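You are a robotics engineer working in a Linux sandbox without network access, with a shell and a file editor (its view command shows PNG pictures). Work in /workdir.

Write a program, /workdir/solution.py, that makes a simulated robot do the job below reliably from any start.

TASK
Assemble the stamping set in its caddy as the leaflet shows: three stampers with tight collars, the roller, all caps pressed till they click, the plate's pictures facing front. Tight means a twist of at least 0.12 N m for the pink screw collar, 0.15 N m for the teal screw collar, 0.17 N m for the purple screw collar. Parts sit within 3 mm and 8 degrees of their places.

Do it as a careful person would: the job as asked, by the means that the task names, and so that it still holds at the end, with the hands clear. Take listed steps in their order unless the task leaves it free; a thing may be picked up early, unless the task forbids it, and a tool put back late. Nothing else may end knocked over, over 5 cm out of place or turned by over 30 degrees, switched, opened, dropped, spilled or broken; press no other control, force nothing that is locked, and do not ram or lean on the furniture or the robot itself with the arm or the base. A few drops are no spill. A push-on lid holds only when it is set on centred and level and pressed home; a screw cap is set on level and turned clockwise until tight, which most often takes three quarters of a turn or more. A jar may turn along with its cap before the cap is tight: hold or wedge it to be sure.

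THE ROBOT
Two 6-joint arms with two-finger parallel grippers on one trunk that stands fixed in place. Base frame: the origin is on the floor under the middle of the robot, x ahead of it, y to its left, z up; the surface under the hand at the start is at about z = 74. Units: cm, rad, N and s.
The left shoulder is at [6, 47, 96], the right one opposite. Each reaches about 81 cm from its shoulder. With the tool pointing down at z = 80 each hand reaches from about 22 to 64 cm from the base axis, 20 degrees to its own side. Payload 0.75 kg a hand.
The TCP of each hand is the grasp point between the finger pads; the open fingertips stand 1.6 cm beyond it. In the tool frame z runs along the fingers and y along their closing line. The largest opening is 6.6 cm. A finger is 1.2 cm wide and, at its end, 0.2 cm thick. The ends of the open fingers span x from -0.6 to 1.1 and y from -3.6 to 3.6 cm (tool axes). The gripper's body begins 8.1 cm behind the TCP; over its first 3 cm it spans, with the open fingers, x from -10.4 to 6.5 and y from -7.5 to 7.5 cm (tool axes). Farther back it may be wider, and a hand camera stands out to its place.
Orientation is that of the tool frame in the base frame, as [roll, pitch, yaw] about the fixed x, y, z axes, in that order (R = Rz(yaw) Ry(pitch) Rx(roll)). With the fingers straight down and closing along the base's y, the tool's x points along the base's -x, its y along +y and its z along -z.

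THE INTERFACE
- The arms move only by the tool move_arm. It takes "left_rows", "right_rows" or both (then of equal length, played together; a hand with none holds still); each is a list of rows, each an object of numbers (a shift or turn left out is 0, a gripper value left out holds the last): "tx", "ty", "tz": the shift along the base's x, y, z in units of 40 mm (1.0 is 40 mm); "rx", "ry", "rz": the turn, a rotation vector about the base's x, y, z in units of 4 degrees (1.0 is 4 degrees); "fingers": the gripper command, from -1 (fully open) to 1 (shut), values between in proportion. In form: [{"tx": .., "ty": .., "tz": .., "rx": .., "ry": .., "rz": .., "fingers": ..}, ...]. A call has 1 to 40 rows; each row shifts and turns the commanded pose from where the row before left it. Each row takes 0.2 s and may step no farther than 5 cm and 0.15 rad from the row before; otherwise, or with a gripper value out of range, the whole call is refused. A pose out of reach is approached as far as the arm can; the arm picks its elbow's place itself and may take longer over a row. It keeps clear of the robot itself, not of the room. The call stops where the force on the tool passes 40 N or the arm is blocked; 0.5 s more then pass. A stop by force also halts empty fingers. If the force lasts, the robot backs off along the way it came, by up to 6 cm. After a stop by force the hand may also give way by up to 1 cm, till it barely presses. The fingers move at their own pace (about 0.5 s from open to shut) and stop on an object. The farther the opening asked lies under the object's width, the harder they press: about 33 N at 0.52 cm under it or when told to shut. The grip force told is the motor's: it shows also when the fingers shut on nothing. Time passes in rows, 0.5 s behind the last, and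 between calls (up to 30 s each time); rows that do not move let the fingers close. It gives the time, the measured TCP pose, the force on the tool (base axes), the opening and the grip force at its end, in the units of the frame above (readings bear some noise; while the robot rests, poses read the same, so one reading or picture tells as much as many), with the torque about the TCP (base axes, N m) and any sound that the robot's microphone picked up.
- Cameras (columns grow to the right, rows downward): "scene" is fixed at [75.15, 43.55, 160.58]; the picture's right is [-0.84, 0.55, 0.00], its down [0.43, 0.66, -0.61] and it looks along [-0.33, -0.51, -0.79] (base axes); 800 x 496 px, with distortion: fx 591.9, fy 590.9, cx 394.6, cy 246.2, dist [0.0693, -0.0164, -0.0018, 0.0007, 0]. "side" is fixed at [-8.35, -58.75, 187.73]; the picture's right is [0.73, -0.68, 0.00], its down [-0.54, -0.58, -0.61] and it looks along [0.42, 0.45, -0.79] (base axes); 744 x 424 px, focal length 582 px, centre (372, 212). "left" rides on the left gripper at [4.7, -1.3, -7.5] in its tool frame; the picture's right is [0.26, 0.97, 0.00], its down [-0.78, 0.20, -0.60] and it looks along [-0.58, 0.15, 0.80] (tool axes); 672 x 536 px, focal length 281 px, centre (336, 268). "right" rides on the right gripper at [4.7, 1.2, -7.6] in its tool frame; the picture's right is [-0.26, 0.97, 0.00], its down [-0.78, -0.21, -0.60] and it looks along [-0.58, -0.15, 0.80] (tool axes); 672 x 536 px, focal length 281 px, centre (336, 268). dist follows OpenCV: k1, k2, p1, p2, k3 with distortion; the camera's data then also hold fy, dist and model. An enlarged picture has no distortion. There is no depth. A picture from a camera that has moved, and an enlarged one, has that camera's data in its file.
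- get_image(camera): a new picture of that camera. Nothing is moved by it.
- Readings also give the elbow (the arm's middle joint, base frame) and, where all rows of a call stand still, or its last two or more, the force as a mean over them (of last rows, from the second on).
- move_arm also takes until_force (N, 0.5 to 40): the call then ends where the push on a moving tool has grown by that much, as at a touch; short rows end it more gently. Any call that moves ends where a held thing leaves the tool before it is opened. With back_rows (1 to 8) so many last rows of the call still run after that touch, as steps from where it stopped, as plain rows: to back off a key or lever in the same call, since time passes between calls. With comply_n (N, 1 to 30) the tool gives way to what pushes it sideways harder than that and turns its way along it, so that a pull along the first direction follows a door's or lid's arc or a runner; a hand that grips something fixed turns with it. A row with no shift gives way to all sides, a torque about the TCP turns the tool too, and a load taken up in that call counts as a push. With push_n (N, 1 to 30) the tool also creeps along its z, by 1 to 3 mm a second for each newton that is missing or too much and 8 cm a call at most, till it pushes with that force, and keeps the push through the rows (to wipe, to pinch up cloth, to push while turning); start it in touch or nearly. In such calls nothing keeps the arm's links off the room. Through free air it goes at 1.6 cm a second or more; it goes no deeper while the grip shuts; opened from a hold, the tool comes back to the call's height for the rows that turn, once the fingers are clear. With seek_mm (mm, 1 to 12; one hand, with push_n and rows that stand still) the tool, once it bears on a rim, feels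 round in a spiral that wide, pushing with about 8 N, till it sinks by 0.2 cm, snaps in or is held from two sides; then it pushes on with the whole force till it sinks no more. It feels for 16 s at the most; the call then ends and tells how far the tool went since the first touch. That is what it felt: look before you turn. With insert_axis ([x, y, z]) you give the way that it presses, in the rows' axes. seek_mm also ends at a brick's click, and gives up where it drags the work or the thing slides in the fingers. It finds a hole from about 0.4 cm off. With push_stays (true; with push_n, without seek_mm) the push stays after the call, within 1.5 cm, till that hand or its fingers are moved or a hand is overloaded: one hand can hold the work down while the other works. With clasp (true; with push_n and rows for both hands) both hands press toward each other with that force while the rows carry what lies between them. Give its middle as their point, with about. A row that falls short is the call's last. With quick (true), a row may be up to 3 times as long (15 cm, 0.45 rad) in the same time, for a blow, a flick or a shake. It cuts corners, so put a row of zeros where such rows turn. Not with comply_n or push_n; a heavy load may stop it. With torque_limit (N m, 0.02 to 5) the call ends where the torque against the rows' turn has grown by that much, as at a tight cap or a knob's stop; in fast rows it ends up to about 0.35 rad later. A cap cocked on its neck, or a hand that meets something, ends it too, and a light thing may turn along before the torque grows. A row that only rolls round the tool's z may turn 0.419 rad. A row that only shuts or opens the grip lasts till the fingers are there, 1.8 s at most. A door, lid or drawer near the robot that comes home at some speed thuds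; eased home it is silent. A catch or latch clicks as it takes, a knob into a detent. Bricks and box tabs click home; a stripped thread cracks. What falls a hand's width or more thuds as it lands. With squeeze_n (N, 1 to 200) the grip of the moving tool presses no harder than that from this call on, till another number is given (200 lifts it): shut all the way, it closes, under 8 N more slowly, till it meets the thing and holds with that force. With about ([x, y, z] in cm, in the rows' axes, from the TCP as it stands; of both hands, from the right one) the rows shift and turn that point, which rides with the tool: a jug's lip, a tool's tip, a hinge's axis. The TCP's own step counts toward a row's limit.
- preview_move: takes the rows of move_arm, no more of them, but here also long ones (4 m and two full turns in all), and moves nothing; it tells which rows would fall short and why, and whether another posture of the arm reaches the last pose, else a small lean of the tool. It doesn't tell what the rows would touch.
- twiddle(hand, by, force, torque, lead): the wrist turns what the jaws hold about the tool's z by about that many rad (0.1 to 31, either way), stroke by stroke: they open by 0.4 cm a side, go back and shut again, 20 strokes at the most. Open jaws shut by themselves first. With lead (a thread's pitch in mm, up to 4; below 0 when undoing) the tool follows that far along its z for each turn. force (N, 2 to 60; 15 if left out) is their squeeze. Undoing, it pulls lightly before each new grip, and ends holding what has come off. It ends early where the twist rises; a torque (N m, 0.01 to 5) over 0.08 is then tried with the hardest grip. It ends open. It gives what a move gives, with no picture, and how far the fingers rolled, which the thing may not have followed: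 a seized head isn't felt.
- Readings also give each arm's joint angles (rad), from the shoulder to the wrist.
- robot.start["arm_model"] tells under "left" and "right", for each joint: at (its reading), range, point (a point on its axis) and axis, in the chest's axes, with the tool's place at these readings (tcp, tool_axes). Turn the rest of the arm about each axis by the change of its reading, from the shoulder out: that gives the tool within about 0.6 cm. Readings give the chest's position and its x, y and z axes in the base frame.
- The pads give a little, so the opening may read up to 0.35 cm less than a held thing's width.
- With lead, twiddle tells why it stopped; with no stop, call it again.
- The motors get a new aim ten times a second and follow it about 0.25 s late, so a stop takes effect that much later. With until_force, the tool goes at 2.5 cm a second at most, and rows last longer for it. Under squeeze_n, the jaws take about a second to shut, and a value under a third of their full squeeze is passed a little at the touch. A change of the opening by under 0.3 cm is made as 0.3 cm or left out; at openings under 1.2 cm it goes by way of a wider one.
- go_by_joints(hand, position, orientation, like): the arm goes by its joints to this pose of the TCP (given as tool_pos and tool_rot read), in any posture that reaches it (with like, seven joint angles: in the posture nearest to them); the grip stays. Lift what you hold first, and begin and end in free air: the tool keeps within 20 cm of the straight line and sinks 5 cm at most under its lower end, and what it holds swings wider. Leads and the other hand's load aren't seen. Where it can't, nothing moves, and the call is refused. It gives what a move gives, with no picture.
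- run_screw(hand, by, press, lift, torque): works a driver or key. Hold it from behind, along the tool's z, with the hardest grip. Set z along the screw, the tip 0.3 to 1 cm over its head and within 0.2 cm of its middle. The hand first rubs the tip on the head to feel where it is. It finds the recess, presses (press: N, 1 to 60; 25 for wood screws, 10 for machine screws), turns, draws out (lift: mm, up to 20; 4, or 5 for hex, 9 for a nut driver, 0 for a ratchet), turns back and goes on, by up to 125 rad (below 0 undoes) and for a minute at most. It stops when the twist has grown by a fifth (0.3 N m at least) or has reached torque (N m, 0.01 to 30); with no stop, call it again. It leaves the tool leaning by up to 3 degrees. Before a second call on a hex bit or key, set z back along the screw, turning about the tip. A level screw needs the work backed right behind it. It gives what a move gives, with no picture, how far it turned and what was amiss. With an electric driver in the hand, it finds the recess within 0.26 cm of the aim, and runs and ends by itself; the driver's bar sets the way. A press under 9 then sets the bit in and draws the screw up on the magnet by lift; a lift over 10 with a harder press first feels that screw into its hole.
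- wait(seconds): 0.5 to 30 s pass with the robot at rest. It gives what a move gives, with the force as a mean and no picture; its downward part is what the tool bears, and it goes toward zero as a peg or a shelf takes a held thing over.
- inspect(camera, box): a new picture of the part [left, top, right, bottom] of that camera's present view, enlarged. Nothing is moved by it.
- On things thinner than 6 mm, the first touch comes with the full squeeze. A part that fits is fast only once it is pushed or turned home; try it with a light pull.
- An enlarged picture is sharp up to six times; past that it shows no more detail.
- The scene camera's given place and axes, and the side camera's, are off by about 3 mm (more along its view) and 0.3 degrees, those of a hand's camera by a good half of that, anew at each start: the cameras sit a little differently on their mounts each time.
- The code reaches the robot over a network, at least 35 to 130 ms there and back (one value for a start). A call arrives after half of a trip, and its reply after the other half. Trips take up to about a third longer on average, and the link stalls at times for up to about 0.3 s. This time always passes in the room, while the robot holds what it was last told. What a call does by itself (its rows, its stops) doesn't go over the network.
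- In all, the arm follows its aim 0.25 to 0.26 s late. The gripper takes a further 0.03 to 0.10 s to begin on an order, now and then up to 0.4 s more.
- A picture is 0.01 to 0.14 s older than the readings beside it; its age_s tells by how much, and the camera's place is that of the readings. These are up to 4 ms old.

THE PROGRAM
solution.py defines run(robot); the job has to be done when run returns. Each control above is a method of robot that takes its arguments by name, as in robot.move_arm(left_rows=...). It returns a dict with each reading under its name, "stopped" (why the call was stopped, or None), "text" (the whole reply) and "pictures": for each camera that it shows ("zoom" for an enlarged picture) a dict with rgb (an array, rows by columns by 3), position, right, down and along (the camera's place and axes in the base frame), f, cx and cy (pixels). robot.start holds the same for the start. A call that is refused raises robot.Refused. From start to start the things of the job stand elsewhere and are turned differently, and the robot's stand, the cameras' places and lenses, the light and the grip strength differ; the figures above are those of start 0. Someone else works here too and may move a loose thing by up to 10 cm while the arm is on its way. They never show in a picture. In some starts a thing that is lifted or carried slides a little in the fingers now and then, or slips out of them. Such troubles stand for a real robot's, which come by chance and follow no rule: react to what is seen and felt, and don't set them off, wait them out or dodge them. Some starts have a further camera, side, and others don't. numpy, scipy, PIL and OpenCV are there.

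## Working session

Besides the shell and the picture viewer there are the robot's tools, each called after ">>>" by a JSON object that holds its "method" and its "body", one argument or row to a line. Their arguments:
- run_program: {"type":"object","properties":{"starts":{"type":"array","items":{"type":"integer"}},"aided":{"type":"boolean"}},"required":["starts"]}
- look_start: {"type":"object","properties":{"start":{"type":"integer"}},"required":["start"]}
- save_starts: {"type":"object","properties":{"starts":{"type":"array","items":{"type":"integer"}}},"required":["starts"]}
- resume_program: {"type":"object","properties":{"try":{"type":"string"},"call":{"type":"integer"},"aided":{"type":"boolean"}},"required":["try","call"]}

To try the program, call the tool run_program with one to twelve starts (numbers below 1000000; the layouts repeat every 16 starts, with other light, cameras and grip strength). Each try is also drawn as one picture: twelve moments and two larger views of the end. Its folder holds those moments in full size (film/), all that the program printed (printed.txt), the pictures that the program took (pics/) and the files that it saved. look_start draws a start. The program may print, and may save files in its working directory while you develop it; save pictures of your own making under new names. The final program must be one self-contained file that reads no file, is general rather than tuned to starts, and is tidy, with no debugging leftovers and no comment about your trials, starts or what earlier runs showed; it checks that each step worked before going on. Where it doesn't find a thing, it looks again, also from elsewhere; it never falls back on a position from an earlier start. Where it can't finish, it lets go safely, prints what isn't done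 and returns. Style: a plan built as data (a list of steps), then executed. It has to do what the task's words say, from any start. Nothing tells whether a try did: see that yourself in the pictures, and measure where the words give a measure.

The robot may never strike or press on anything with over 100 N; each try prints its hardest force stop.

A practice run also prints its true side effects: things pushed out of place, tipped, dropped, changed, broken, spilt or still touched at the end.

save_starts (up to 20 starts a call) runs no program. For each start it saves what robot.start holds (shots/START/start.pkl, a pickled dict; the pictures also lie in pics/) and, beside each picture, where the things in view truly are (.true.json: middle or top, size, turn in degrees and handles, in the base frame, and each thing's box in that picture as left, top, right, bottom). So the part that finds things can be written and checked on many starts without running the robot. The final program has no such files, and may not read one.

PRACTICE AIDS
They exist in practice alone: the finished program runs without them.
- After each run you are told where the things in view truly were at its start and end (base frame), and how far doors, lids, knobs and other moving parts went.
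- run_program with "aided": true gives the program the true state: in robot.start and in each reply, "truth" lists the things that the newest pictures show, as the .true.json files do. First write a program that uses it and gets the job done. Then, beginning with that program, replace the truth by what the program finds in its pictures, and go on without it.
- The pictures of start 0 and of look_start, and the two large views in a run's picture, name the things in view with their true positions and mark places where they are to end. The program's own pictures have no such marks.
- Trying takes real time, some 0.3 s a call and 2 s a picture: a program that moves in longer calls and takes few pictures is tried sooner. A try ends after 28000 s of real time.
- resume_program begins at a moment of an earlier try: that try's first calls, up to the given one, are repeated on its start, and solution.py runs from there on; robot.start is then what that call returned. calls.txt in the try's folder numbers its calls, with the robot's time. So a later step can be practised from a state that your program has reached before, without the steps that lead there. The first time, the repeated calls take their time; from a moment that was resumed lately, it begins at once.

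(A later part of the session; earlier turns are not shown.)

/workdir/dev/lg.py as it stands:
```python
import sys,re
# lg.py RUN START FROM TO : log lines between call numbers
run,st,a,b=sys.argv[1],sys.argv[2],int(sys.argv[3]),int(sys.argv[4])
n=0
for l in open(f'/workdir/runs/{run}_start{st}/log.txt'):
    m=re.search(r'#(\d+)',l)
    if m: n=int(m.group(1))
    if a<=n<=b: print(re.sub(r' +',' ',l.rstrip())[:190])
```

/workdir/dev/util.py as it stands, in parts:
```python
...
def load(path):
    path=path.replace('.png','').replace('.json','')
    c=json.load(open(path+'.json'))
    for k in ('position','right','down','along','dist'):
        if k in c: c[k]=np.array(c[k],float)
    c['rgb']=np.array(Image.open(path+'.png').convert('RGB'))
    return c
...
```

```bash
cd /workdir; sed -n 1,60p src/35_caddy.py; grep -h -A14 "STEP 22" runs/02[67]_start*/log.txt runs/034_start*/log.txt | grep "place seat\|INS plate\|=> truth\|insert from" | cut -c1-150 | head -120
```

```text
# ---------------------------------------------------------------- the caddy and its board
# The caddy's frame lies in the middle of its top, x away from the robot.

CADDY_HALF, CADDY_HEIGHT, CHAMFER = np.array([5.31, 13.21]), 2.4, 0.23
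BOARD_MIDDLE, BOARD_HALF, BOARD_HEIGHT = np.array([-5.0, 0.0]), np.array([14.9, 31.4]), 0.8
SOCKETS = {'pink': (-1.9, 10.3), 'teal': (-1.9, 3.9), 'purple': (-1.9, -3.3), 'yellow': (-1.9, -10.3)}
SOCKET_SIZES = {'pink': 1.11, 'teal': 1.51, 'purple': 1.91, 'yellow': 0.885}
SLOT_MIDDLE, SLOT_HALF = np.array([3.7, 0.5]), np.array([0.15, 3.05])
TABLE_HEIGHT = 74.0
SURE_SUPPORT, LEAST_SUPPORT = 0.92, 0.65


def side_points(middle, normal, distance, half_length, count):
    """Points along a straight side, each with that side's normal."""
    places = np.linspace(-half_length, half_length, count)[:, None] * np.cross(Z, normal)
    return np.c_[np.r_[middle, 0] + normal * distance + places, np.tile(normal, (count, 1))]


def rectangle_points(middle, half, corner, spacing):
    sides = []
    for axis, sign in itertools.product((0, 1), (-1, 1)):
        length = half[1 - axis] - corner
        if length > 0:
            sides.append(side_points(middle, sign * np.eye(3)[axis], half[axis], length, int(2 * length / spacing) + 2))
    return np.concatenate(sides)


def caddy_rim():
    """Points on the edges of the caddy's top, and the walls' outward normals."""
    holes = [rectangle_points(SLOT_MIDDLE, SLOT_HALF, 0.3, 0.7)]
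    for colour, middle in SOCKETS.items():
        size = SOCKET_SIZES[colour]
        sides, half, count = (14, 0.0, 1) if colour == 'yellow' else (6, 0.42 * size, 4)
        holes += [side_points(middle, normal, size, half, count)
                  for normal in compass(np.arange(sides) * 2 * np.pi / sides)]
    rim = np.r_[rectangle_points((0, 0), CADDY_HALF, 1.4, 0.6), np.concatenate(holes) * [1, 1, 1, -1, -1, -1]]
    return rim[:, :3], rim[:, 3:]


CADDY_RIM = caddy_rim()
BOARD_RIM = np.split(rectangle_points(BOARD_MIDDLE, BOARD_HALF, 1.4, 1.2), 2, 1)


def picture_normals(view, points, tangents, outward):
    """Unit normals in the picture of the edges through the points, on their outward side."""
    pixels = view.project(points)
    along = unit(view.project(points + 0.01 * tangents) - pixels)
    normals = along[:, ::-1] * [-1, 1]
    return normals * np.sign(((view.project(points + 0.01 * outward) - pixels) * normals).sum(1))[:, None]


def caddy_edges(view, pose, with_board=False):
    """The edges of the caddy, and of the board under it as long as the caddy has not been touched."""
    eye = apply(inv(pose), view.eye[None])[0]
    points, walls = CADDY_RIM
    chamfer_seen = ((walls + Z) * (eye - points)).sum(1, keepdims=True) > 0
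    top = points - CHAMFER * np.where(chamfer_seen, Z, walls)
    points, sides = BOARD_RIM if with_board else np.zeros((2, 0, 3))
    side_seen = (sides * (eye - points)).sum(1, keepdims=True) > 0
    board = points - Z * (CADDY_HEIGHT + BOARD_HEIGHT / 2 * side_seen)
  place seat left tilt 36 az -90 camz -0.6 q [-0.64  1.03  0.83 -0.61  0.96  1.17]
  place seat right tilt 30 az 91 camz -0.5 q [ 0.5   1.05  0.76  0.53  1.1  -1.3 ]
  place seat right tilt 30 az 81 camz -0.5 q [ 0.57  1.11  0.6   0.52  1.07 -1.11]
  place seat right tilt 7 az 83 camz -0.1 q [ 0.66  0.94  0.9   0.07  1.17 -0.93]
  place seat right tilt 22 az 90 camz -0.4 q [ 0.65  1.02  0.76  0.34  1.13 -1.01]
  place seat left tilt 22 az -89 camz -0.4 q [-0.77  0.98  0.86 -0.29  1.07  0.95]
  place seat right tilt 15 az 89 camz -0.3 q [ 0.69  1.    0.78  0.18  1.13 -0.93]
  place seat left tilt 45 az -85 camz -0.7 q [-0.58  1.12  0.7  -0.77  0.9   1.37]
  place seat left tilt 44 az -85 camz -0.7 q [-0.57  1.12  0.7  -0.77  0.91  1.38]
  place seat left tilt 37 az -90 camz -0.6 q [-0.64  1.03  0.85 -0.65  0.95  1.2 ]
  place seat right tilt 22 az 89 camz -0.4 q [ 0.68  1.03  0.76  0.26  1.13 -0.96]
  place seat left tilt 41 az -84 camz -0.6 q [-0.56  1.11  0.66 -0.76  0.96  1.42]
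  place seat right tilt 15 az 90 camz -0.3 q [ 0.78  1.03  0.74  0.21  1.19 -0.91]
  place seat right tilt 30 az 81 camz -0.5 q [ 0.57  1.1   0.62  0.51  1.07 -1.12]
  place seat right tilt 22 az 88 camz -0.4 q [ 0.66  1.01  0.79  0.32  1.12 -1.01]
  place seat right tilt 29 az 81 camz -0.5 q [ 0.58  1.13  0.54  0.46  1.12 -1.13]
  place seat left tilt 34 az -84 camz -0.6 q [-0.63  1.12  0.64 -0.49  1.01  1.04]
  place seat right tilt 22 az 90 camz -0.4 q [ 0.66  1.03  0.75  0.31  1.15 -1.04]
  place seat right tilt 23 az 88 camz -0.4 q [ 0.62  1.01  0.79  0.4   1.14 -0.96]
  place seat right tilt 13 az 91 camz -0.2 q [ 0.7   1.06  0.66  0.15  1.22 -0.92]
```

```bash
cd /workdir; for f in runs/02[4567]_start*/log.txt runs/034_start*/log.txt; do if grep -q "STEP 22" $f; then echo $f $(grep -m1 -o "caddy \[[^]]*\]" $f); sed -n '/STEP 22/,$p' $f | grep "place \|INS plate\|=> truth\|TROUBLE" | sed 's/  */ /g; s/camz.*q//' | cut -c1-110 | head -12 | tr '\n' ';' | sed 's/place seat//g; s/INS plate seat//g; s/=> truth \[[^]]*\]//g'; echo; fi; done | cut -c1-900
```

```text
runs/024_start32/log.txt caddy [53.63 -1.07 77.2 ]
  left tilt 42 az -84  [-0.59 1.12 0.68 -0.71 0.92 1.34];  tilt 4 yaw -91.0 off seat [-0.3 -0.01 -0. ];
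runs/024_start35/log.txt caddy [54.09 -6.49 77.2 ]
  right tilt 31 az 90  [ 0.5 1.04 0.77 0.54 1.09 -1.3 ];  tilt 0 yaw -90.0 off seat [ 0. 0.09 -0. ];
runs/024_start36/log.txt caddy [53.29 -1.9 77.2 ]
  left tilt 36 az -78  [-0.6 1.08 0.68 -0.61 0.94 1.33];  tilt 4 yaw -90.0 off seat [-0.2 0.09 -0. ];
runs/024_start40/log.txt caddy [48.98 -6.3 77.2 ]
  right tilt 15 az 90  [ 0.67 1.06 0.67 0.21 1.25 -0.93];  tilt 0 yaw -89.0 off seat [-0.2 -0.11 -0. ];
runs/024_start41/log.txt caddy [48.3 -6.8 77.2]
  right tilt 23 az 87  [ 0.65 1.01 0.81 0.33 1.09 -1.02];  tilt 0 yaw -90.0 off seat [ 0.2 -0.01 -0. ];
runs/024_start42/log.txt caddy [43.34 -1.82 77.2 ]
  right tilt 24 az 88  [ 0.78 0.99 0.84 0.29 1.04 -0.89];  tilt 4 yaw -90.0 off seat [-0.2 0.11 -0. ];
runs/024_start43/log.txt caddy [53.61 -2.17 77.2 ]
  right tilt 30 az 82  [ 0.58 1.12 0.58 0.48 1.1 -1.16];  tilt 4 yaw -90.0 off seat [-0.2 -0.1 -0. ];
runs/024_start46/log.txt caddy [48.37 -6.91 77.2 ]
  right tilt 22 az 88  [ 0.63 1.02 0.77 0.39 1.15 -0.95];  tilt 1 yaw -90.0 off seat [-0.2 -0.1 -0. ];
runs/027_start49/log.txt caddy [48.5 -1.52 77.2 ]
  left tilt 36 az -90  [-0.64 1.03 0.83 -0.61 0.96 1.17]; #1329  1.44 F [-10. 8. 5.] | 39 d17,-13;  left tilt 34 az -90  [-0.65 1.04 0.8 -0.58 0.98 1.14]; #1345  0.19 F [-11. 8. 3.] | 19 d5,-1 | 43 d3,-11 | 29 d0,-2;  tilt 2 yaw -90.0 off seat [-0.2 0. -0. ];
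runs/027_start51/log.txt caddy [54.13 -7.59 77.2 ]
  right tilt 30 az 91  [ 0.5 1.05 0.76 0.53 1.1 -1.3 ]; #1343  0.15 F [-16. -10. 7.] | -40 d6,-33 | -8 d-5,-7 | 25 d2,0;  tilt 2 yaw -91.0 off seat [-0.2 -0.01 -0. ];
runs/027_start54/log.txt caddy [53.96 -2.93 77.2 ]
  right tilt 30 az 81  [ 0.57 1.11 0.6 0.52 1.07 -1.11]; #1654  0.37 F [-10. -9. 5.] | 20 d-0,9 | 47 d9,12;  right tilt 30 az 83  [ 0.57 1.13 0.57 0.51 1.1 -1.1 ]; #1685  -0.21 F [-16. -10. 1.] | 6 d-6,12 | -11 d3,8;  tilt 12 yaw -90.0 off seat [-0.3 -0.31 0.5 ];
runs/027_start55/log.txt caddy [ 48.44 -11.57 77.2 ]
  right tilt 7 az 83  [ 0.66 0.94 0.9 0.07 1.17 -0.93]; #1549  0.10 F [3. 1. 8.] | -2 d5,-4 | 13 d-5,9 | 20 d5,2;  tilt 2 yaw -90.0 off seat [ 0.1 -0.09 -0. ];
runs/027_start56/log.txt caddy [49.15 -6.49 77.2 ]
  right tilt 22 az 90  [ 0.65 1.02 0.76 0.34 1.13 -1.01]; #1494  0.07 F [10. 8. 9.] | -0 d-9,7 | 10 d1,-3 | 17 d12,4;  tilt 0 yaw -90.0 off seat [-0.1 0.11 -0. ];
runs/027_start58/log.txt caddy [43.38 -2.21 77.2 ]
  left tilt 22 az -89  [-0.77 0.98 0.86 -0.29 1.07 0.95]; #1293  1.63 F [ 8. -5. 10.] | 58 d47,-1;  left tilt 20 az -90  [-0.78 1. 0.8 -0.26 1.12 0.92]; #1313  0.27 F [-13. 13. 4.] | 21 d9,-4 | 5 d-5,-13 | 37 d14,-9;  tilt 0 yaw -90.0 off seat [-0.1 -0. -0. ];
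runs/027_start63/log.txt caddy [48.15 -7.3 77.2 ]
  right tilt 15 az 89  [ 0.69 1. 0.78 0.18 1.13 -0.93]; #1328  0.15 F [-5. -6. 4.] | 9 d4,-9 | 29 d4,16 | 25 d8,8;  tilt 2 yaw -91.0 off seat [-0.01 -0.05 -0. ];
runs/034_start64/log.txt caddy [53.26 -1.99 77.2 ]
  left tilt 45 az -85  [-0.58 1.12 0.7 -0.77 0.9 1.37]; #1510  0.79 F [-8. 8. 6.] | 49 d2,-3;  left tilt 46 az -88  [-0.56 1.18 0.59 -0.79 0.98 1.33]; #1555  1.35 F [0. 0. 4.] | 70 d14,-9;  left tilt 45 az -85  [-0.57 1.12 0.71 -0.78 0.9 1.38]; #1569  1.08 F [-8. 6. 6.] | 78 d14,-12;  left tilt 45 az -85  [-0.57 1.12 0.71 -0.78 0.9 1.38]; #1587  1.08 F [ 4. -2. 5.] | 78 d53,-10;  left tilt 45 az -85  [-0.57 1.12 0.71 -0.79 0.9 1.39]; #1614  0.72 F [-12. 8. 7.] | 42 d13,6;  left tilt 45 az -85  [-0.58 1.11 0.71 -0.78 0.89 1.39]; #1650  1.01 F [-0. 1. 4.] | 71 d20,-10;
runs/034_start65/log.txt caddy [48.23 -2.18 77.2 ]
  left tilt 37 az -90  [-0.64 1.03 0.85 -0.65 0.95 1.2 ]; #1384  0.66 F [-20. 15. 11.] | 2 d6,-4 | 49 d17,-10 | 76 d14,-4;  left tilt 35 az -91  [-0.64 1.05 0.8 -0.6 0.99 1.15]; #1402  1.53 F [-10. 8. 5.] | 48 d2,-4;  left tilt 36 az -91  [-0.64 1.05 0.8 -0.6 0.99 1.15]; #1440  0.20 F [-4. 5. 5.] | 4 d2,8 | -2 d-2,-7 | 30 d11,-3;  tilt 0 yaw -90.0 off seat [ 0. -0. -0.];  tilt 0 yaw -90.0 off seat [ 0. -0. -0.];
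runs/034_start66/log.txt caddy [48.95 -6.71 77.2 ]
  right tilt 22 az 89  [ 0.68 1.03 0.76 0.26 1.13 -0.96]; #1443  0.16 F [3. 1. 4.] | 13 d-1,-4 | 31 d-2,19 | 26 d9,14;  tilt 3 yaw -90.0 off seat [-0.3 0.09 -0. ];  tilt 3 yaw -90.0 off seat [-0.3 0.09 -0. ];
runs/034_start68/log.txt caddy [53.77 -1.31 77.2 ]
  left tilt 41 az -84  [-0.56 1.11 0.66 -0.76 0.96 1.42]; #1535  -0.43 F [ 17. -10. -0.] | 20 d-6,9 | -33 d-4,-6;  tilt 4 yaw -90.0 off seat [-0.2 -0. -0. ];  tilt 4 yaw -90.0 off seat [-0.2 -0. -0. ];
runs/034_start69/log.txt caddy [43.36 -2.34 77.2 ]
  right tilt 15 az 90  [ 0.78 1.03 0.74 0.21 1.19 -0.91]; #1412  0.12 F [8. 6. 8.] | -31 d5,3 | -10 d1,3 | 22 d7,-1;  tilt 0 yaw -90.0 off seat [-0. 0.01 -0. ];  tilt 0 yaw -90.0 off seat [-0. 0.01 -0. ];
runs/034_start70/log.txt caddy [53.48 -1.55 77.2 ]
  right tilt 30 az 81  [ 0.57 1.1 0.62 0.51 1.07 -1.12]; #1807  0.37 F [11. 4. 10.] | 8 d9,23 | 47 d19,2;  tilt 41 yaw -91.0 off seat [-1.8 0.4 0.6]; TROUBLE #1816 the plate does not show in its slot;  tilt 41 yaw -91.0 off seat [-1.8 0.4 0.6];
runs/034_start73/log.txt caddy [48.49 -6.86 77.2 ]
  right tilt 22 az 88  [ 0.66 1.01 0.79 0.32 1.12 -1.01]; #1456  1.24 F [ 2. -0. 12.] | 33 d10,24 | 99 d16,9;  right tilt 22 az 89  [ 0.65 1.01 0.79 0.33 1.12 -1.02]; #1483  0.13 F [2. 1. 4.] | 17 d-1,2 | 22 d1,10 | 23 d13,10;  tilt 0 yaw -90.0 off seat [-0. 0.01 -0. ];  tilt 0 yaw -90.0 off seat [-0. 0.01 -0. ];
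runs/034_start75/log.txt caddy [53.59 -2.09 77.2 ]
  right tilt 29 az 81  [ 0.58 1.13 0.54 0.46 1.12 -1.13]; #1757  0.45 F [12. 6. 7.] | 24 d-8,16 | 55 d23,9;  tilt 31 yaw -90.0 off seat [-1.6 0.11 0.6 ];  tilt 31 yaw -90.0 off seat [-1.6 0.11 0.6 ];
runs/034_start76/log.txt caddy [53.46 -1.42 77.2 ]
  left tilt 34 az -84  [-0.63 1.12 0.64 -0.49 1.01 1.04]; #2026  0.06 F [-6. 4. 4.] | 15 d-9,4 | 16 d3,-8;  tilt 2 yaw -87.0 off seat [-0.12 0.04 -0. ];  tilt 2 yaw -87.0 off seat [-0.12 0.04 -0. ];
runs/034_start77/log.txt caddy [48.48 -7.61 77.2 ]
  right tilt 22 az 90  [ 0.66 1.03 0.75 0.31 1.15 -1.04]; #1385  0.43 F [2. 0. 9.] | 23 d8,12 | 24 d12,-0 | 53 d11,1;  tilt 3 yaw -90.0 off seat [ 0.2 -0.09 -0. ];  tilt 3 yaw -90.0 off seat [ 0.2 -0.09 -0. ];
runs/034_start78/log.txt caddy [48.07 -6.67 77.2 ]
  right tilt 23 az 88  [ 0.62 1.01 0.79 0.4 1.14 -0.96]; #1129  1.14 F [-8. -5. 11.] | 22 d8,10 | 89 d5,35;  right tilt 23 az 88  [ 0.62 1.01 0.78 0.4 1.14 -0.96]; #1143  -0.03 F [-2. -2. 5.] | -3 d0,3 | 6 d-7,14 | 7 d5,6;  tilt 0 yaw -90.0 off seat [-0.1 -0.11 -0. ];  tilt 0 yaw -90.0 off seat [-0.1 -0.11 -0. ];
runs/034_start79/log.txt caddy [49.08 -6.73 77.2 ]
  right tilt 13 az 91  [ 0.7 1.06 0.66 0.15 1.22 -0.92]; TROUBLE #1362 stopped in row 7 (right hand): the force on the tool passed its limit at 40 N (the readings are;
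```

```bash
cd /workdir; ls runs/034_start75/pics | tail -30 | tr '\n' ' '; cat dev/v1.py | head -40; python - <<'E'
import pickle
s=pickle.load(open('/workdir/shots/0/start.pkl','rb'))
print(s['arm_model']['left']['range'])
E
```

```text
803_zoom.json 803_zoom.png 804_zoom.json 804_zoom.png 805_zoom.json 805_zoom.png 806_zoom.json 806_zoom.png 807_zoom.json 807_zoom.png 808_zoom.json 808_zoom.png 814_right.json 814_right.png 820_right.json 820_right.png 826_right.json 826_right.png 828_right.json 828_right.png 833_right.json 833_right.png 838_right.json 838_right.png 847_right.json 847_right.png 857_left.json 857_left.png 860_left.json 860_left.png from rl import *
import sys
run=sys.argv[1]; ns=[int(a) for a in sys.argv[2:]]
L=looks(run); ims=[]
if not ns: print([(l['n'],l['hand'][0]) for l in L][:40]); sys.exit()
for l in L:
    if l['n'] in ns:
        v=lview(l); im=np.ascontiguousarray(load(l['file'])['rgb'].copy())
        e=caddy_edges(v,l['caddy'])
        for p in v.project(e.points):
            if abs(p).max()<2000: cv2.circle(im,tuple(np.round(p*16).astype(int)),16,(255,0,0),-1,cv2.LINE_AA,4)
        cv2.putText(im,str(l['n']),(5,20),0,.7,(255,255,0),2); ims.append(im)
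while len(ims)%2: ims.append(ims[0]*0)
cv2.imwrite('/workdir/tmp/a.png',np.concatenate([np.concatenate(ims[i:i+2],1) for i in range(0,len(ims),2)])[...,::-1])
[[-3.05433, 3.05433], [-1.81514, 1.22173], [0.0, 0.0], [0.03491, 3.10669], [-3.05433, 3.05433], [-1.8326, 2.19911], [-3.05433, 3.05433]]
```

```bash
cd /workdir/dev; python v1.py 034_start75 1746 1755 1766 1741
```

```text
(no output)
```

View /workdir/tmp/a.png

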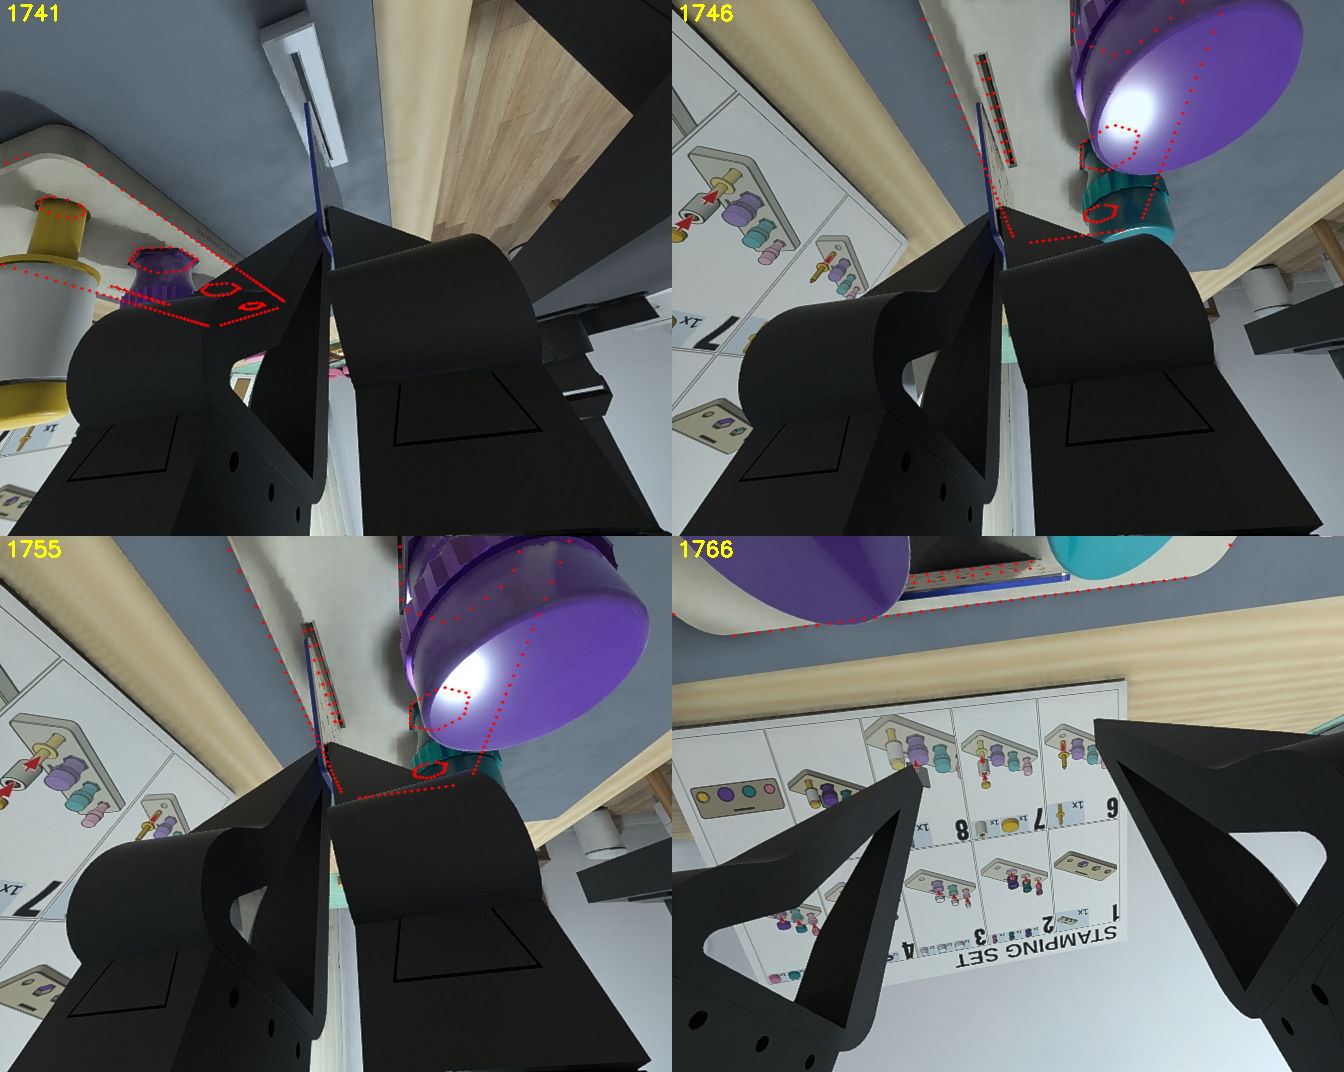

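```bash
cd /workdir; python dev/lg.py 034 64 1470 1830 | grep -v "not registered" | cut -c1-150
```

```text
 #1471 pushed [ 51.36 -12.29 87.4 ] right True
 #1473 measure_seated end cap s0.94 sup0.99 moved [ 0.04 -0.02 -0.03] err [ 0.14 -0.03 0.07] tilt 0/0
 => truth [51.5, -12.3, 86.6] tilt 0 yaw 149.0 off seat [-0.1 0. -0.1]
STEP 22 put plate #1473 t2169
 grasp left tilt 45 az -92 camz -0.7 q [-0.92 0.88 1.24 -0.97 0.56 1.35] h5.0 rise 2.6 4 0.2s
 #1483 locate s0.92 [ 37.4 -11.48 77.81] err [0.14 0.01 0.01] tilt 4/5
 grasp left tilt 44 az -93 camz -0.7 q [-0.91 0.89 1.21 -0.93 0.59 1.29] h5.0 rise 2.6 4 0.2s
 #1487 locate s0.92 [ 37.37 -11.48 77.88] err [0.11 0. 0.08] tilt 4/5
 #1493 held s0.71 sup0.71 w0.11 foot [2.73 0.09 5.76] err [0.07 0.17 0.04] tilt 3/6
 #1495 held s0.90 sup0.90 w0.11 foot [ 2.52 -0. 5.77] err [-0. 0.14 0.17] tilt 4/5
 place seat left tilt 45 az -85 camz -0.7 q [-0.58 1.12 0.7 -0.77 0.9 1.37]
 #1500 held s0.96 sup0.96 w0.11 foot [2.47 0.02 5.78] err [-0.03 0.18 0.37] tilt 5/5
 #1509 held s0.94 sup0.94 w0.11 foot [2.61 0.04 5.71] err [-0.07 0.08 0.51] tilt 6/6
 #1509 insert from [-0.03 0.05 1.37] [ 1.3 -0.4 -0.1] true [ 0.01 -0.1 0.86]
 #1510 INS plate seat 0.79 F [-8. 8. 6.] | 49 d2,-3
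 #1513 held s0.95 sup0.95 w0.11 foot [2.62 0.03 5.72] err [-0.07 0.19 0.38] tilt 5/5
 place seat left tilt 46 az -88 camz -0.7 q [-0.56 1.18 0.59 -0.79 0.98 1.33]
 #1518 held s0.95 sup0.95 w0.11 foot [2.63 0.04 5.73] err [0.02 0.08 0.45] tilt 2/3
 #1527 held s0.95 sup0.95 w0.11 foot [2.63 0.02 5.73] err [-0.01 0.17 0.36] tilt 2/2
 #1536 held s0.96 sup0.96 w0.11 foot [2.63 0.03 5.75] err [-0.02 0.11 0.43] tilt 2/2
 #1545 held s0.96 sup0.96 w0.11 foot [2.64 0.03 5.75] err [0.02 0.13 0.38] tilt 2/2
 #1554 held s0.95 sup0.95 w0.11 foot [2.61 0.02 5.75] err [-0.06 0.11 0.35] tilt 2/2
 #1554 insert from [0.03 0.01 1.96] [-0. 0.1 -0. ] true [ 0.09 -0.1 1.6 ]
 #1555 INS plate seat 1.35 F [0. 0. 4.] | 70 d14,-9
 #1558 held s0.96 sup0.96 w0.11 foot [2.56 0.03 5.76] err [-0.03 0.18 0.46] tilt 3/3
 place seat left tilt 45 az -85 camz -0.7 q [-0.57 1.12 0.71 -0.78 0.9 1.38]
 #1563 held s0.95 sup0.95 w0.11 foot [2.56 0.03 5.76] err [-0.06 0.11 0.39] tilt 5/5
 #1568 held s0.95 sup0.95 w0.11 foot [2.57 0.03 5.75] err [-0. 0.14 0.4 ] tilt 5/5
 #1568 insert from [-0.02 -0.02 1.26] [0.2 0.1 0.1] true [-0.01 -0.16 0.86]
 #1569 INS plate seat 1.08 F [-8. 6. 6.] | 78 d14,-12
 #1572 held s0.98 sup0.98 w0.11 foot [2.58 0.03 5.75] err [-0.05 0.2 0.42] tilt 6/6
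 place seat left tilt 45 az -85 camz -0.7 q [-0.57 1.12 0.71 -0.78 0.9 1.38]
 #1577 held s0.95 sup0.95 w0.11 foot [2.57 0.02 5.75] err [0.02 0.1 0.37] tilt 5/5
 #1586 held s0.96 sup0.96 w0.11 foot [2.58 0.02 5.75] err [0. 0.2 0.36] tilt 5/5
 #1586 insert from [-0.03 0.07 1.11] [-0.1 0.2 0.3] true [-0.02 -0.12 0.76]
 #1587 INS plate seat 1.08 F [ 4. -2. 5.] | 78 d53,-10
 #1590 held s0.98 sup0.98 w0.11 foot [2.59 0.03 5.75] err [-0.06 0.22 0.4 ] tilt 6/6
 place seat left tilt 45 az -85 camz -0.7 q [-0.57 1.12 0.71 -0.79 0.9 1.39]
 #1595 held s0.94 sup0.94 w0.11 foot [2.58 0.02 5.75] err [-0.07 0.09 0.43] tilt 4/4
 #1604 held s0.96 sup0.96 w0.11 foot [2.58 0.01 5.75] err [-0.05 0.23 0.33] tilt 5/5
 #1613 held s0.95 sup0.95 w0.11 foot [2.59 0.02 5.75] err [0.01 0.18 0.37] tilt 5/5
 #1613 insert from [0.07 0.01 1.33] [ 0. -0.2 0.2] true [ 0.05 -0.18 0.96]
 #1614 INS plate seat 0.72 F [-12. 8. 7.] | 42 d13,6
 #1617 held s0.95 sup0.95 w0.11 foot [2.58 0.02 5.76] err [0.01 0.19 0.42] tilt 4/4
 place seat left tilt 45 az -85 camz -0.7 q [-0.58 1.11 0.71 -0.78 0.89 1.39]
 restate True left [ 1. -18. 23. -13. -20. 19.] -> [ 1. -2. 6. -4. -11. 2.]
 #1622 held s0.96 sup0.96 w0.11 foot [2.59 0.02 5.76] err [-0.02 0.16 0.35] tilt 5/5
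 land 4 [ 0.12 0.16 -0.06] trim [-0. 3. 3. 0. -0. -3.]
 #1631 held s0.96 sup0.96 w0.11 foot [2.59 0.02 5.77] err [-0.05 0.18 0.39] tilt 5/5
 land 4 [ 0.15 -0.08 0.31] trim [ 3. 5. 5. -6. 1. 4.]
 #1640 held s0.96 sup0.96 w0.11 foot [2.6 0.02 5.77] err [-0.02 0.14 0.35] tilt 5/5
 #1649 held s0.96 sup0.96 w0.11 foot [2.61 0.02 5.77] err [-0.05 0.18 0.39] tilt 5/5
 #1649 insert from [ 0.01 -0.04 1.45] [-0.1 -0.2 -0.3] true [ 0.05 -0.22 1.06]
 #1650 INS plate seat 1.01 F [-0. 1. 4.] | 71 d20,-10
 #1653 held s0.96 sup0.96 w0.11 foot [2.57 0.03 5.77] err [-0.01 0.18 0.32] tilt 6/6
 place seat left tilt 45 az -85 camz -0.7 q [-0.57 1.12 0.7 -0.78 0.9 1.38]
 #1658 held s0.96 sup0.96 w0.11 foot [2.58 0.03 5.77] err [-0.02 0.2 0.4 ] tilt 6/5
 #1667 held s0.96 sup0.96 w0.11 foot [2.59 0.02 5.76] err [-0.01 0.2 0.37] tilt 5/5
 #1676 held s0.95 sup0.95 w0.11 foot [ 2.58 -0.01 5.77] err [0. 0.13 0.34] tilt 4/4
 land 4 [-0.14 -0.11 -0.08] trim [ 3. -3. 9. -3. -0. 6.]
 #1685 held s0.95 sup0.95 w0.11 foot [2.6 0.01 5.76] err [0.01 0.12 0.36] tilt 5/5
 #1694 held s0.96 sup0.96 w0.11 foot [2.6 0.02 5.77] err [-0.02 0.16 0.38] tilt 5/5
 #1694 insert from [0.07 0.04 1.45] [ 0. -0.3 -0.1] true [ 0.07 -0.13 1.06]
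 #1695 INS plate seat 1.02 F [-15. 10. 7.] | 72 d27,-3
 #1698 held s0.96 sup0.96 w0.11 foot [2.56 0.01 5.77] err [-0.01 0.12 0.39] tilt 6/5
 place rest [ 37.18 -11.48 74.88] up [ 0.06 -0. 1. ] v100.0 left tilt 45 az -93 camz -0.7 q [-0.91 0.89 1.21 -0.94 0.58 1.29]
 #1704 held s0.95 sup0.95 w0.11 foot [ 2.57 -0. 5.76] err [0.01 0.18 0.28] tilt 4/5
 #1713 held s0.94 sup0.94 w0.11 foot [2.57 0. 5.76] err [0.03 0.21 0.32] tilt 4/4
 #1722 held s0.93 sup0.93 w0.11 foot [2.52 0.01 5.77] err [-0.06 0.16 0.26] tilt 3/4
 #1722 insert from [ 0.05 -0.07 2.58] [-0.4 -0.3 0.1] true [ 0.09 -0.2 2.32]
 #1724 INS plate rest 1.47 F [-4. 7. 6.] | 22 d15,-19 | 82 d29,-32
 #1727 held s0.96 sup0.96 w0.11 foot [2.48 0.03 5.81] err [0.02 0.11 0.29] tilt 3/4
 place rest [ 37.18 -11.48 74.88] up [ 0.06 -0. 1. ] v100.0 left tilt 44 az -93 camz -0.7 q [-0.91 0.89 1.2 -0.92 0.59 1.27]
 #1730 held s0.95 sup0.95 w0.11 foot [2.5 0.01 5.82] err [-0.01 0.09 0.25] tilt 4/5
 #1733 held s0.92 sup0.92 w0.11 foot [2.46 0.03 5.84] err [-0.01 0.05 0.24] tilt 4/4
 #1736 held s0.92 sup0.92 w0.11 foot [2.48 0.04 5.84] err [-0.01 0.05 0.21] tilt 4/5
 #1736 insert from [-0.01 0.05 2.34] [0.1 0. 0.1] true [ 0. -0. 2.12]
 #1739 INS plate rest 0.24 F [-7. 8. 5.] | -1 d-4,8 | 35 d1,-10 | 34 d-2,-11
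 TROUBLE #1739 the plate does not go in
 #1760 <genexpr> purple cap s0.98 sup0.99 moved [ 0.04 -0.08 0.05] err [ 0.05 -0.09 0.05] tilt 1/0
 #1760 <genexpr> purple cap s0.97 sup0.97 moved [ 0.04 -0.09 0.04] err [ 0.06 -0.1 0.03] tilt 1/0
 #1760 <genexpr> purple cap s0.97 sup0.99 moved [ 0.04 -0.1 0.03] err [ 0.06 -0.12 0.03] tilt 1/0
 #1760 <genexpr> teal cap s0.98 sup0.99 moved [ 0.08 -0.13 0.02] err [ 0.1 -0.15 0.02] tilt 1/0
 #1760 <genexpr> teal cap s0.97 sup0.97 moved [ 0.09 -0.13 0.01] err [ 0.1 -0.15 0.01] tilt 2/0
 #1760 <genexpr> teal cap s0.78 sup0.76 moved [0. 0.1 0. ] err [-0. 0.11 -0. ] tilt 1/0
 #1760 <genexpr> pink cap s0.94 sup0.95 moved [ 0.1 -0.09 0.01] err [ 0.11 -0.11 0.01] tilt 1/0
 #1760 <genexpr> pink cap s0.94 sup0.94 moved [ 0.1 -0.1 0.01] err [ 0.11 -0.12 0. ] tilt 1/0
 #1760 <genexpr> pink cap s0.76 sup0.82 moved [0.01 0.12 0.01] err [0.01 0.14 0. ] tilt 1/0
 #1760 <genexpr> end cap s0.96 sup1.00 moved [-0.03 0.02 0. ] err [0.07 0.02 0.1 ] tilt 0/0
 #1760 <genexpr> end cap s0.95 sup1.00 moved [-0.03 0.02 -0. ] err [0.07 0.02 0.1 ] tilt 0/0
 #1760 <genexpr> end cap s0.94 sup1.00 moved [-0.04 0.02 0.01] err [0.06 0.02 0.11] tilt 0/0
 #1760 survey 1s caddy [53.26 -1.99 77.2 ] leaflet [70.48 -7.57]
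STEP 22 put plate #1760 t2610
 grasp left tilt 45 az -93 camz -0.7 q [-0.91 0.88 1.22 -0.96 0.58 1.32] h5.0 rise 2.6 4 0.1s
 #1766 locate s0.92 [ 37.34 -11.46 77.82] err [0.08 0.03 0.02] tilt 4/4
 grasp left tilt 44 az -93 camz -0.7 q [-0.91 0.89 1.21 -0.93 0.58 1.3 ] h5.0 rise 2.6 4 0.1s
 #1770 locate s0.92 [ 37.34 -11.35 77.88] err [0.09 0.14 0.08] tilt 3/4
 #1776 held s0.73 sup0.73 w0.13 foot [2.53 0.03 5.75] err [0.08 0.23 0.03] tilt 3/5
 #1778 held s0.92 sup0.92 w0.11 foot [2.33 0.03 5.82] err [-0.01 0.14 0.08] tilt 3/3
 place seat left tilt 44 az -85 camz -0.7 q [-0.57 1.12 0.7 -0.77 0.91 1.38]
 #1783 held s0.96 sup0.96 w0.11 foot [2.21 0.05 5.85] err [0.02 0.12 0.33] tilt 5/5
 #1792 held s0.97 sup0.97 w0.11 foot [2.21 0.04 5.85] err [0.01 0.1 0.27] tilt 5/5
 #1792 insert from [ 0.01 -0. 1.33] [-0.1 0.2 0. ] true [ 0.01 -0.1 1.06]
 #1793 INS plate seat 0.86 F [-10. 8. 7.] | 56 d16,-4
 #1796 held s0.96 sup0.96 w0.11 foot [2.21 0.04 5.86] err [-0. 0.08 0.32] tilt 5/5
 place seat left tilt 43 az -85 camz -0.7 q [-0.58 1.12 0.7 -0.74 0.91 1.36]
 #1801 held s0.96 sup0.96 w0.11 foot [2.16 0.05 5.86] err [0. 0.1 0.29] tilt 5/6
 land 4 [-0.19 0.1 -0.28] trim [ 3. 2. 7. -5. -2. 7.]
 #1810 held s0.96 sup0.96 w0.11 foot [2.18 0.05 5.85] err [-0. 0.08 0.27] tilt 5/5
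 #1815 held s0.96 sup0.96 w0.11 foot [2.18 0.05 5.85] err [0.05 0.01 0.41] tilt 5/5
 #1815 insert from [-0.01 -0. 1.27] [-0.3 -0.2 0. ] true [-0.07 0. 0.86]
 #1817 INS plate seat 0.16 F [-4. 2. 3.] | 25 d-1,-5 | 26 d5,-11
 => truth [57.0, -1.5, 78.6] tilt 4 yaw -90.0 off seat [-0.2 -0. -0. ]
STEP 23 push_home plate #1820 t2704
 #1830 inspect False [47.05 -2.22 90.88]
 #1830 measure_seated plate s0.57 sup0.57 moved [-0.04 0.08 0.01] err [0.06 0.1 0.01] tilt 2/4
 => truth [57.0, -1.5, 78.6] tilt 4 yaw -90.0 off seat [-0.2 -0. -0. ]
```

```bash
cd /workdir; sed -n 60,171p src/35_caddy.py; cat dev/rl.py
```

```text
    board = points - Z * (CADDY_HEIGHT + BOARD_HEIGHT / 2 * side_seen)
    points, outward = apply(pose, np.r_[top, board]), np.r_[walls, sides] @ pose[:3, :3].T
    style = np.r_[np.full(len(top), DARKER), np.full(len(board), WARMER)]
    return Edges(points, picture_normals(view, points, np.cross(Z, outward), outward), style)


def caddy_pattern():
    """Points on the bright caddy (+1) and on the dark board and in the sockets (-1)."""
    top, board = rectangle_points((0, 0), CADDY_HALF, 1.0, 1.0), -CADDY_HEIGHT * Z
    bright = [top[:, :3] - top[:, 3:] * inset for inset in (0.5, 1.2)]
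    dark = [top[:, :3] + top[:, 3:] * offset + board for offset in (2.2, 3.6)]
    ring = compass(np.arange(8) * np.pi / 4)
    for colour, middle in SOCKETS.items():
        bright.append(np.r_[middle, 0] + ring * (SOCKET_SIZES[colour] + 0.8))
        dark.append(np.r_[middle, 0] + ring * SOCKET_SIZES[colour] * 0.55)
    bright, dark = np.concatenate(bright), np.concatenate(dark)
    return np.r_[bright, dark], np.r_[np.ones(len(bright)), -np.ones(len(dark))]


CADDY_PATTERN = caddy_pattern()
CADDY_TINT = np.array([1.05, 1.0, 0.91])


def white_balance(view, caddy):
    """The gains for red, green and blue that give the caddy's top its true tint, or None if too little of it shows."""
    points, signs = CADDY_PATTERN
    pixels = view.project(apply(caddy, points[signs > 0]))
    colours = view.sample(view.rgb, pixels)[view.sample(view.clear, pixels) > 0]
    if len(colours) < 30:
        return None
    gain = CADDY_TINT / np.maximum(np.median(colours, 0), 1)
    return gain / gain.mean()


def caddy_look(view):
    """High on the cream caddy, low on the grey board and on coloured things."""
    warmth = view.feature('warmth')
    return view.feature('light') + 2 * np.minimum(warmth, 0.15) - 2 * np.maximum(view.feature('saturation') - 0.25, 0)


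def find_caddy(view):
    """The caddy's pose from a view of the whole table, or None."""
    height = TABLE_HEIGHT + BOARD_HEIGHT + CADDY_HEIGHT
    look, found = caddy_look(view), []
    for x, y in itertools.product((36, 46, 56), (-22, -10, 2, 14)):
        def place(amounts):
            return shift(np.array([x, y, height]) + amounts * [1, 1, 0]) @ turn(Z, amounts[:, 2])
        amounts, score = best_placing(view, look, *CADDY_PATTERN, place, np.array([4, 4, 0.15]), 500, 4)
        found.append((score, place(amounts[None])[0]))
    score, pose = max(found, key=lambda item: item[0])
    fit = fit_edges([view], partial(caddy_edges, with_board=True), pose, np.diag([1, 1, 0, 0, 0, 0.05]), (6, 4, 3, 2, 2))
    return fit.pose if score > 0.55 and fit.support > 0.35 else None


def fit_caddy(view, caddy, freedom, mask, with_board=False):
    """Fits the caddy, which may seem off by the freedom's twists about the eye; its own edges give the support."""
    def place(amounts):
        return nudge(shift(view.eye), amounts @ freedom.T) @ shift(-view.eye) @ caddy

    doubt = view.focal[0] * norm(freedom[3:]) + view.scale(caddy[:3, 3]) * norm(freedom[:3])
    reaches, fits = [r for r in (14, 10, 7, 5) if r < 1.5 * doubt] + [4, 3, 2, 2], []
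    for seed in range(8 if doubt > 14 else 1):
        start = caddy
        if seed:
            spread = np.full(freedom.shape[1], 1.2)
            start = place(best_placing(view, caddy_look(view), *CADDY_PATTERN, place, spread, seed=seed)[0][None])[0]
        fit = fit_edges([view], partial(caddy_edges, with_board=with_board), start, freedom, reaches, view.eye, [mask])
        offsets, found, in_view = find_edges(view, caddy_edges(view, fit.pose), 2, mask)
        fits.append(replace(fit, support=(found & (np.abs(offsets) < 1.2)).sum() / max(in_view.sum(), 25), count=in_view.sum()))
        if fits[-1].support > SURE_SUPPORT or (seed > 1 and max(fit.count for fit in fits) < 25):
            break
    return max(fits, key=lambda fit: fit.support)


def sliding_freedom(view, caddy, reach):
    """The twists about the eye by which the caddy may have slid on the board."""
    turning = np.r_[np.cross(Z, view.eye - caddy[:3, 3]), Z] / 15
    return reach * np.c_[np.eye(6)[:, :2], turning]


LEAFLET_HALF, LEAFLET_LEAN = 21.0, rad(30)


def leaflet_pattern():
    """Points on the white leaflet (+1) and on the table in front of it and beside it (-1)."""
    across, up = np.linspace(-1, 1, 30)[:, None] * Y, np.sin(LEAFLET_LEAN) * X + np.cos(LEAFLET_LEAN) * Z
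    white = [across * (LEAFLET_HALF - 0.7) + up * height for height in (0.6, 1.5)]
    wood = [across * (LEAFLET_HALF + 3) - X * ahead for ahead in (0.6, 1.5)]
    for side, height in itertools.product((-Y, Y), (1, 2, 3, 4, 5)):
        white.append([side * (LEAFLET_HALF - inset) + up * height for inset in (0.7, 2.0)])
        wood.append([side * (LEAFLET_HALF + offset) + up * height for offset in (0.7, 2.0)])
    white, wood = np.concatenate(white), np.concatenate(wood)
    return np.r_[white, wood], np.r_[np.ones(len(white)), -np.ones(len(wood))]


def find_leaflet(views, caddy):
    """The pose of the middle of the leaflet's lower edge, or None."""
    points, signs = leaflet_pattern()
    beyond = caddy @ shift([BOARD_MIDDLE[0] + BOARD_HALF[0] + 8, 0, -CADDY_HEIGHT - BOARD_HEIGHT])

    def place(amounts):
        return beyond @ shift(amounts * [1, 1, 0]) @ turn(Z, amounts[:, 2])

    found = []
    for view in views:
        amounts, score = best_placing(view, -10 * view.feature('saturation'), points, signs, place, np.array([3, 8, 0.15]))
        pose = place(amounts[None])[0]
        found.append((score * view.sample(view.clear, view.project(apply(pose, points))).mean() ** 0.5, pose))
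    score, pose = max(found, key=lambda item: item[0])
    return pose if score > 0.5 else None


from dv import *
from util import load
def looks(run):
    d=glob.glob(f'/workdir/runs/{run}*')[0]; L=pickle.load(open(d+'/looks.pkl','rb'))
    import os
    F=sorted([f for f in glob.glob(d+'/pics/*.png') if f.endswith(('left.png','right.png')) and not os.path.basename(f).startswith('000')],key=lambda f:int(os.path.basename(f).split('_')[0]))
    if len(F)!=len(L): print('pics',len(F),'looks',len(L))
    for l,f in zip(L[::-1],F[::-1]): l['file']=f
    G={}
    for l in L:
        if l.get('gain') is None and G.get(l['hand']) is None: G[l['hand']]=white_balance(lview(l),l['caddy'])
    for l in L:
        if l.get('gain') is None: l['gain']=G.get(l['hand'])
    return L
def lview(l):
    f=l['file']
    v=View(load(f),l['pose'])
    for side in(-1,1): v.hide(apply(l['tool'],finger_corners(l['opening'],side)),6)
    if l.get('gain') is not None: v.balance(l['gain'])
    return v
def lscene(l):
    sc=Scene(l['caddy']); sc.leaflet=l['leaflet']
    for n,(pose,pl,s) in l['parts'].items(): p=sc.parts[n]; p.pose,p.placed,p.score=pose,pl,s
    return sc
def drawpart(im,v,shape,pose,col=(0,255,0)):
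    for _,px in outlines(v,shape,pose): cv2.polylines(im,[np.round(px*16).astype(np.int32)],True,col,1,cv2.LINE_AA,4)
    return im
def up(im,k): return cv2.resize(im,None,fx=k,fy=k,interpolation=cv2.INTER_CUBIC)
```

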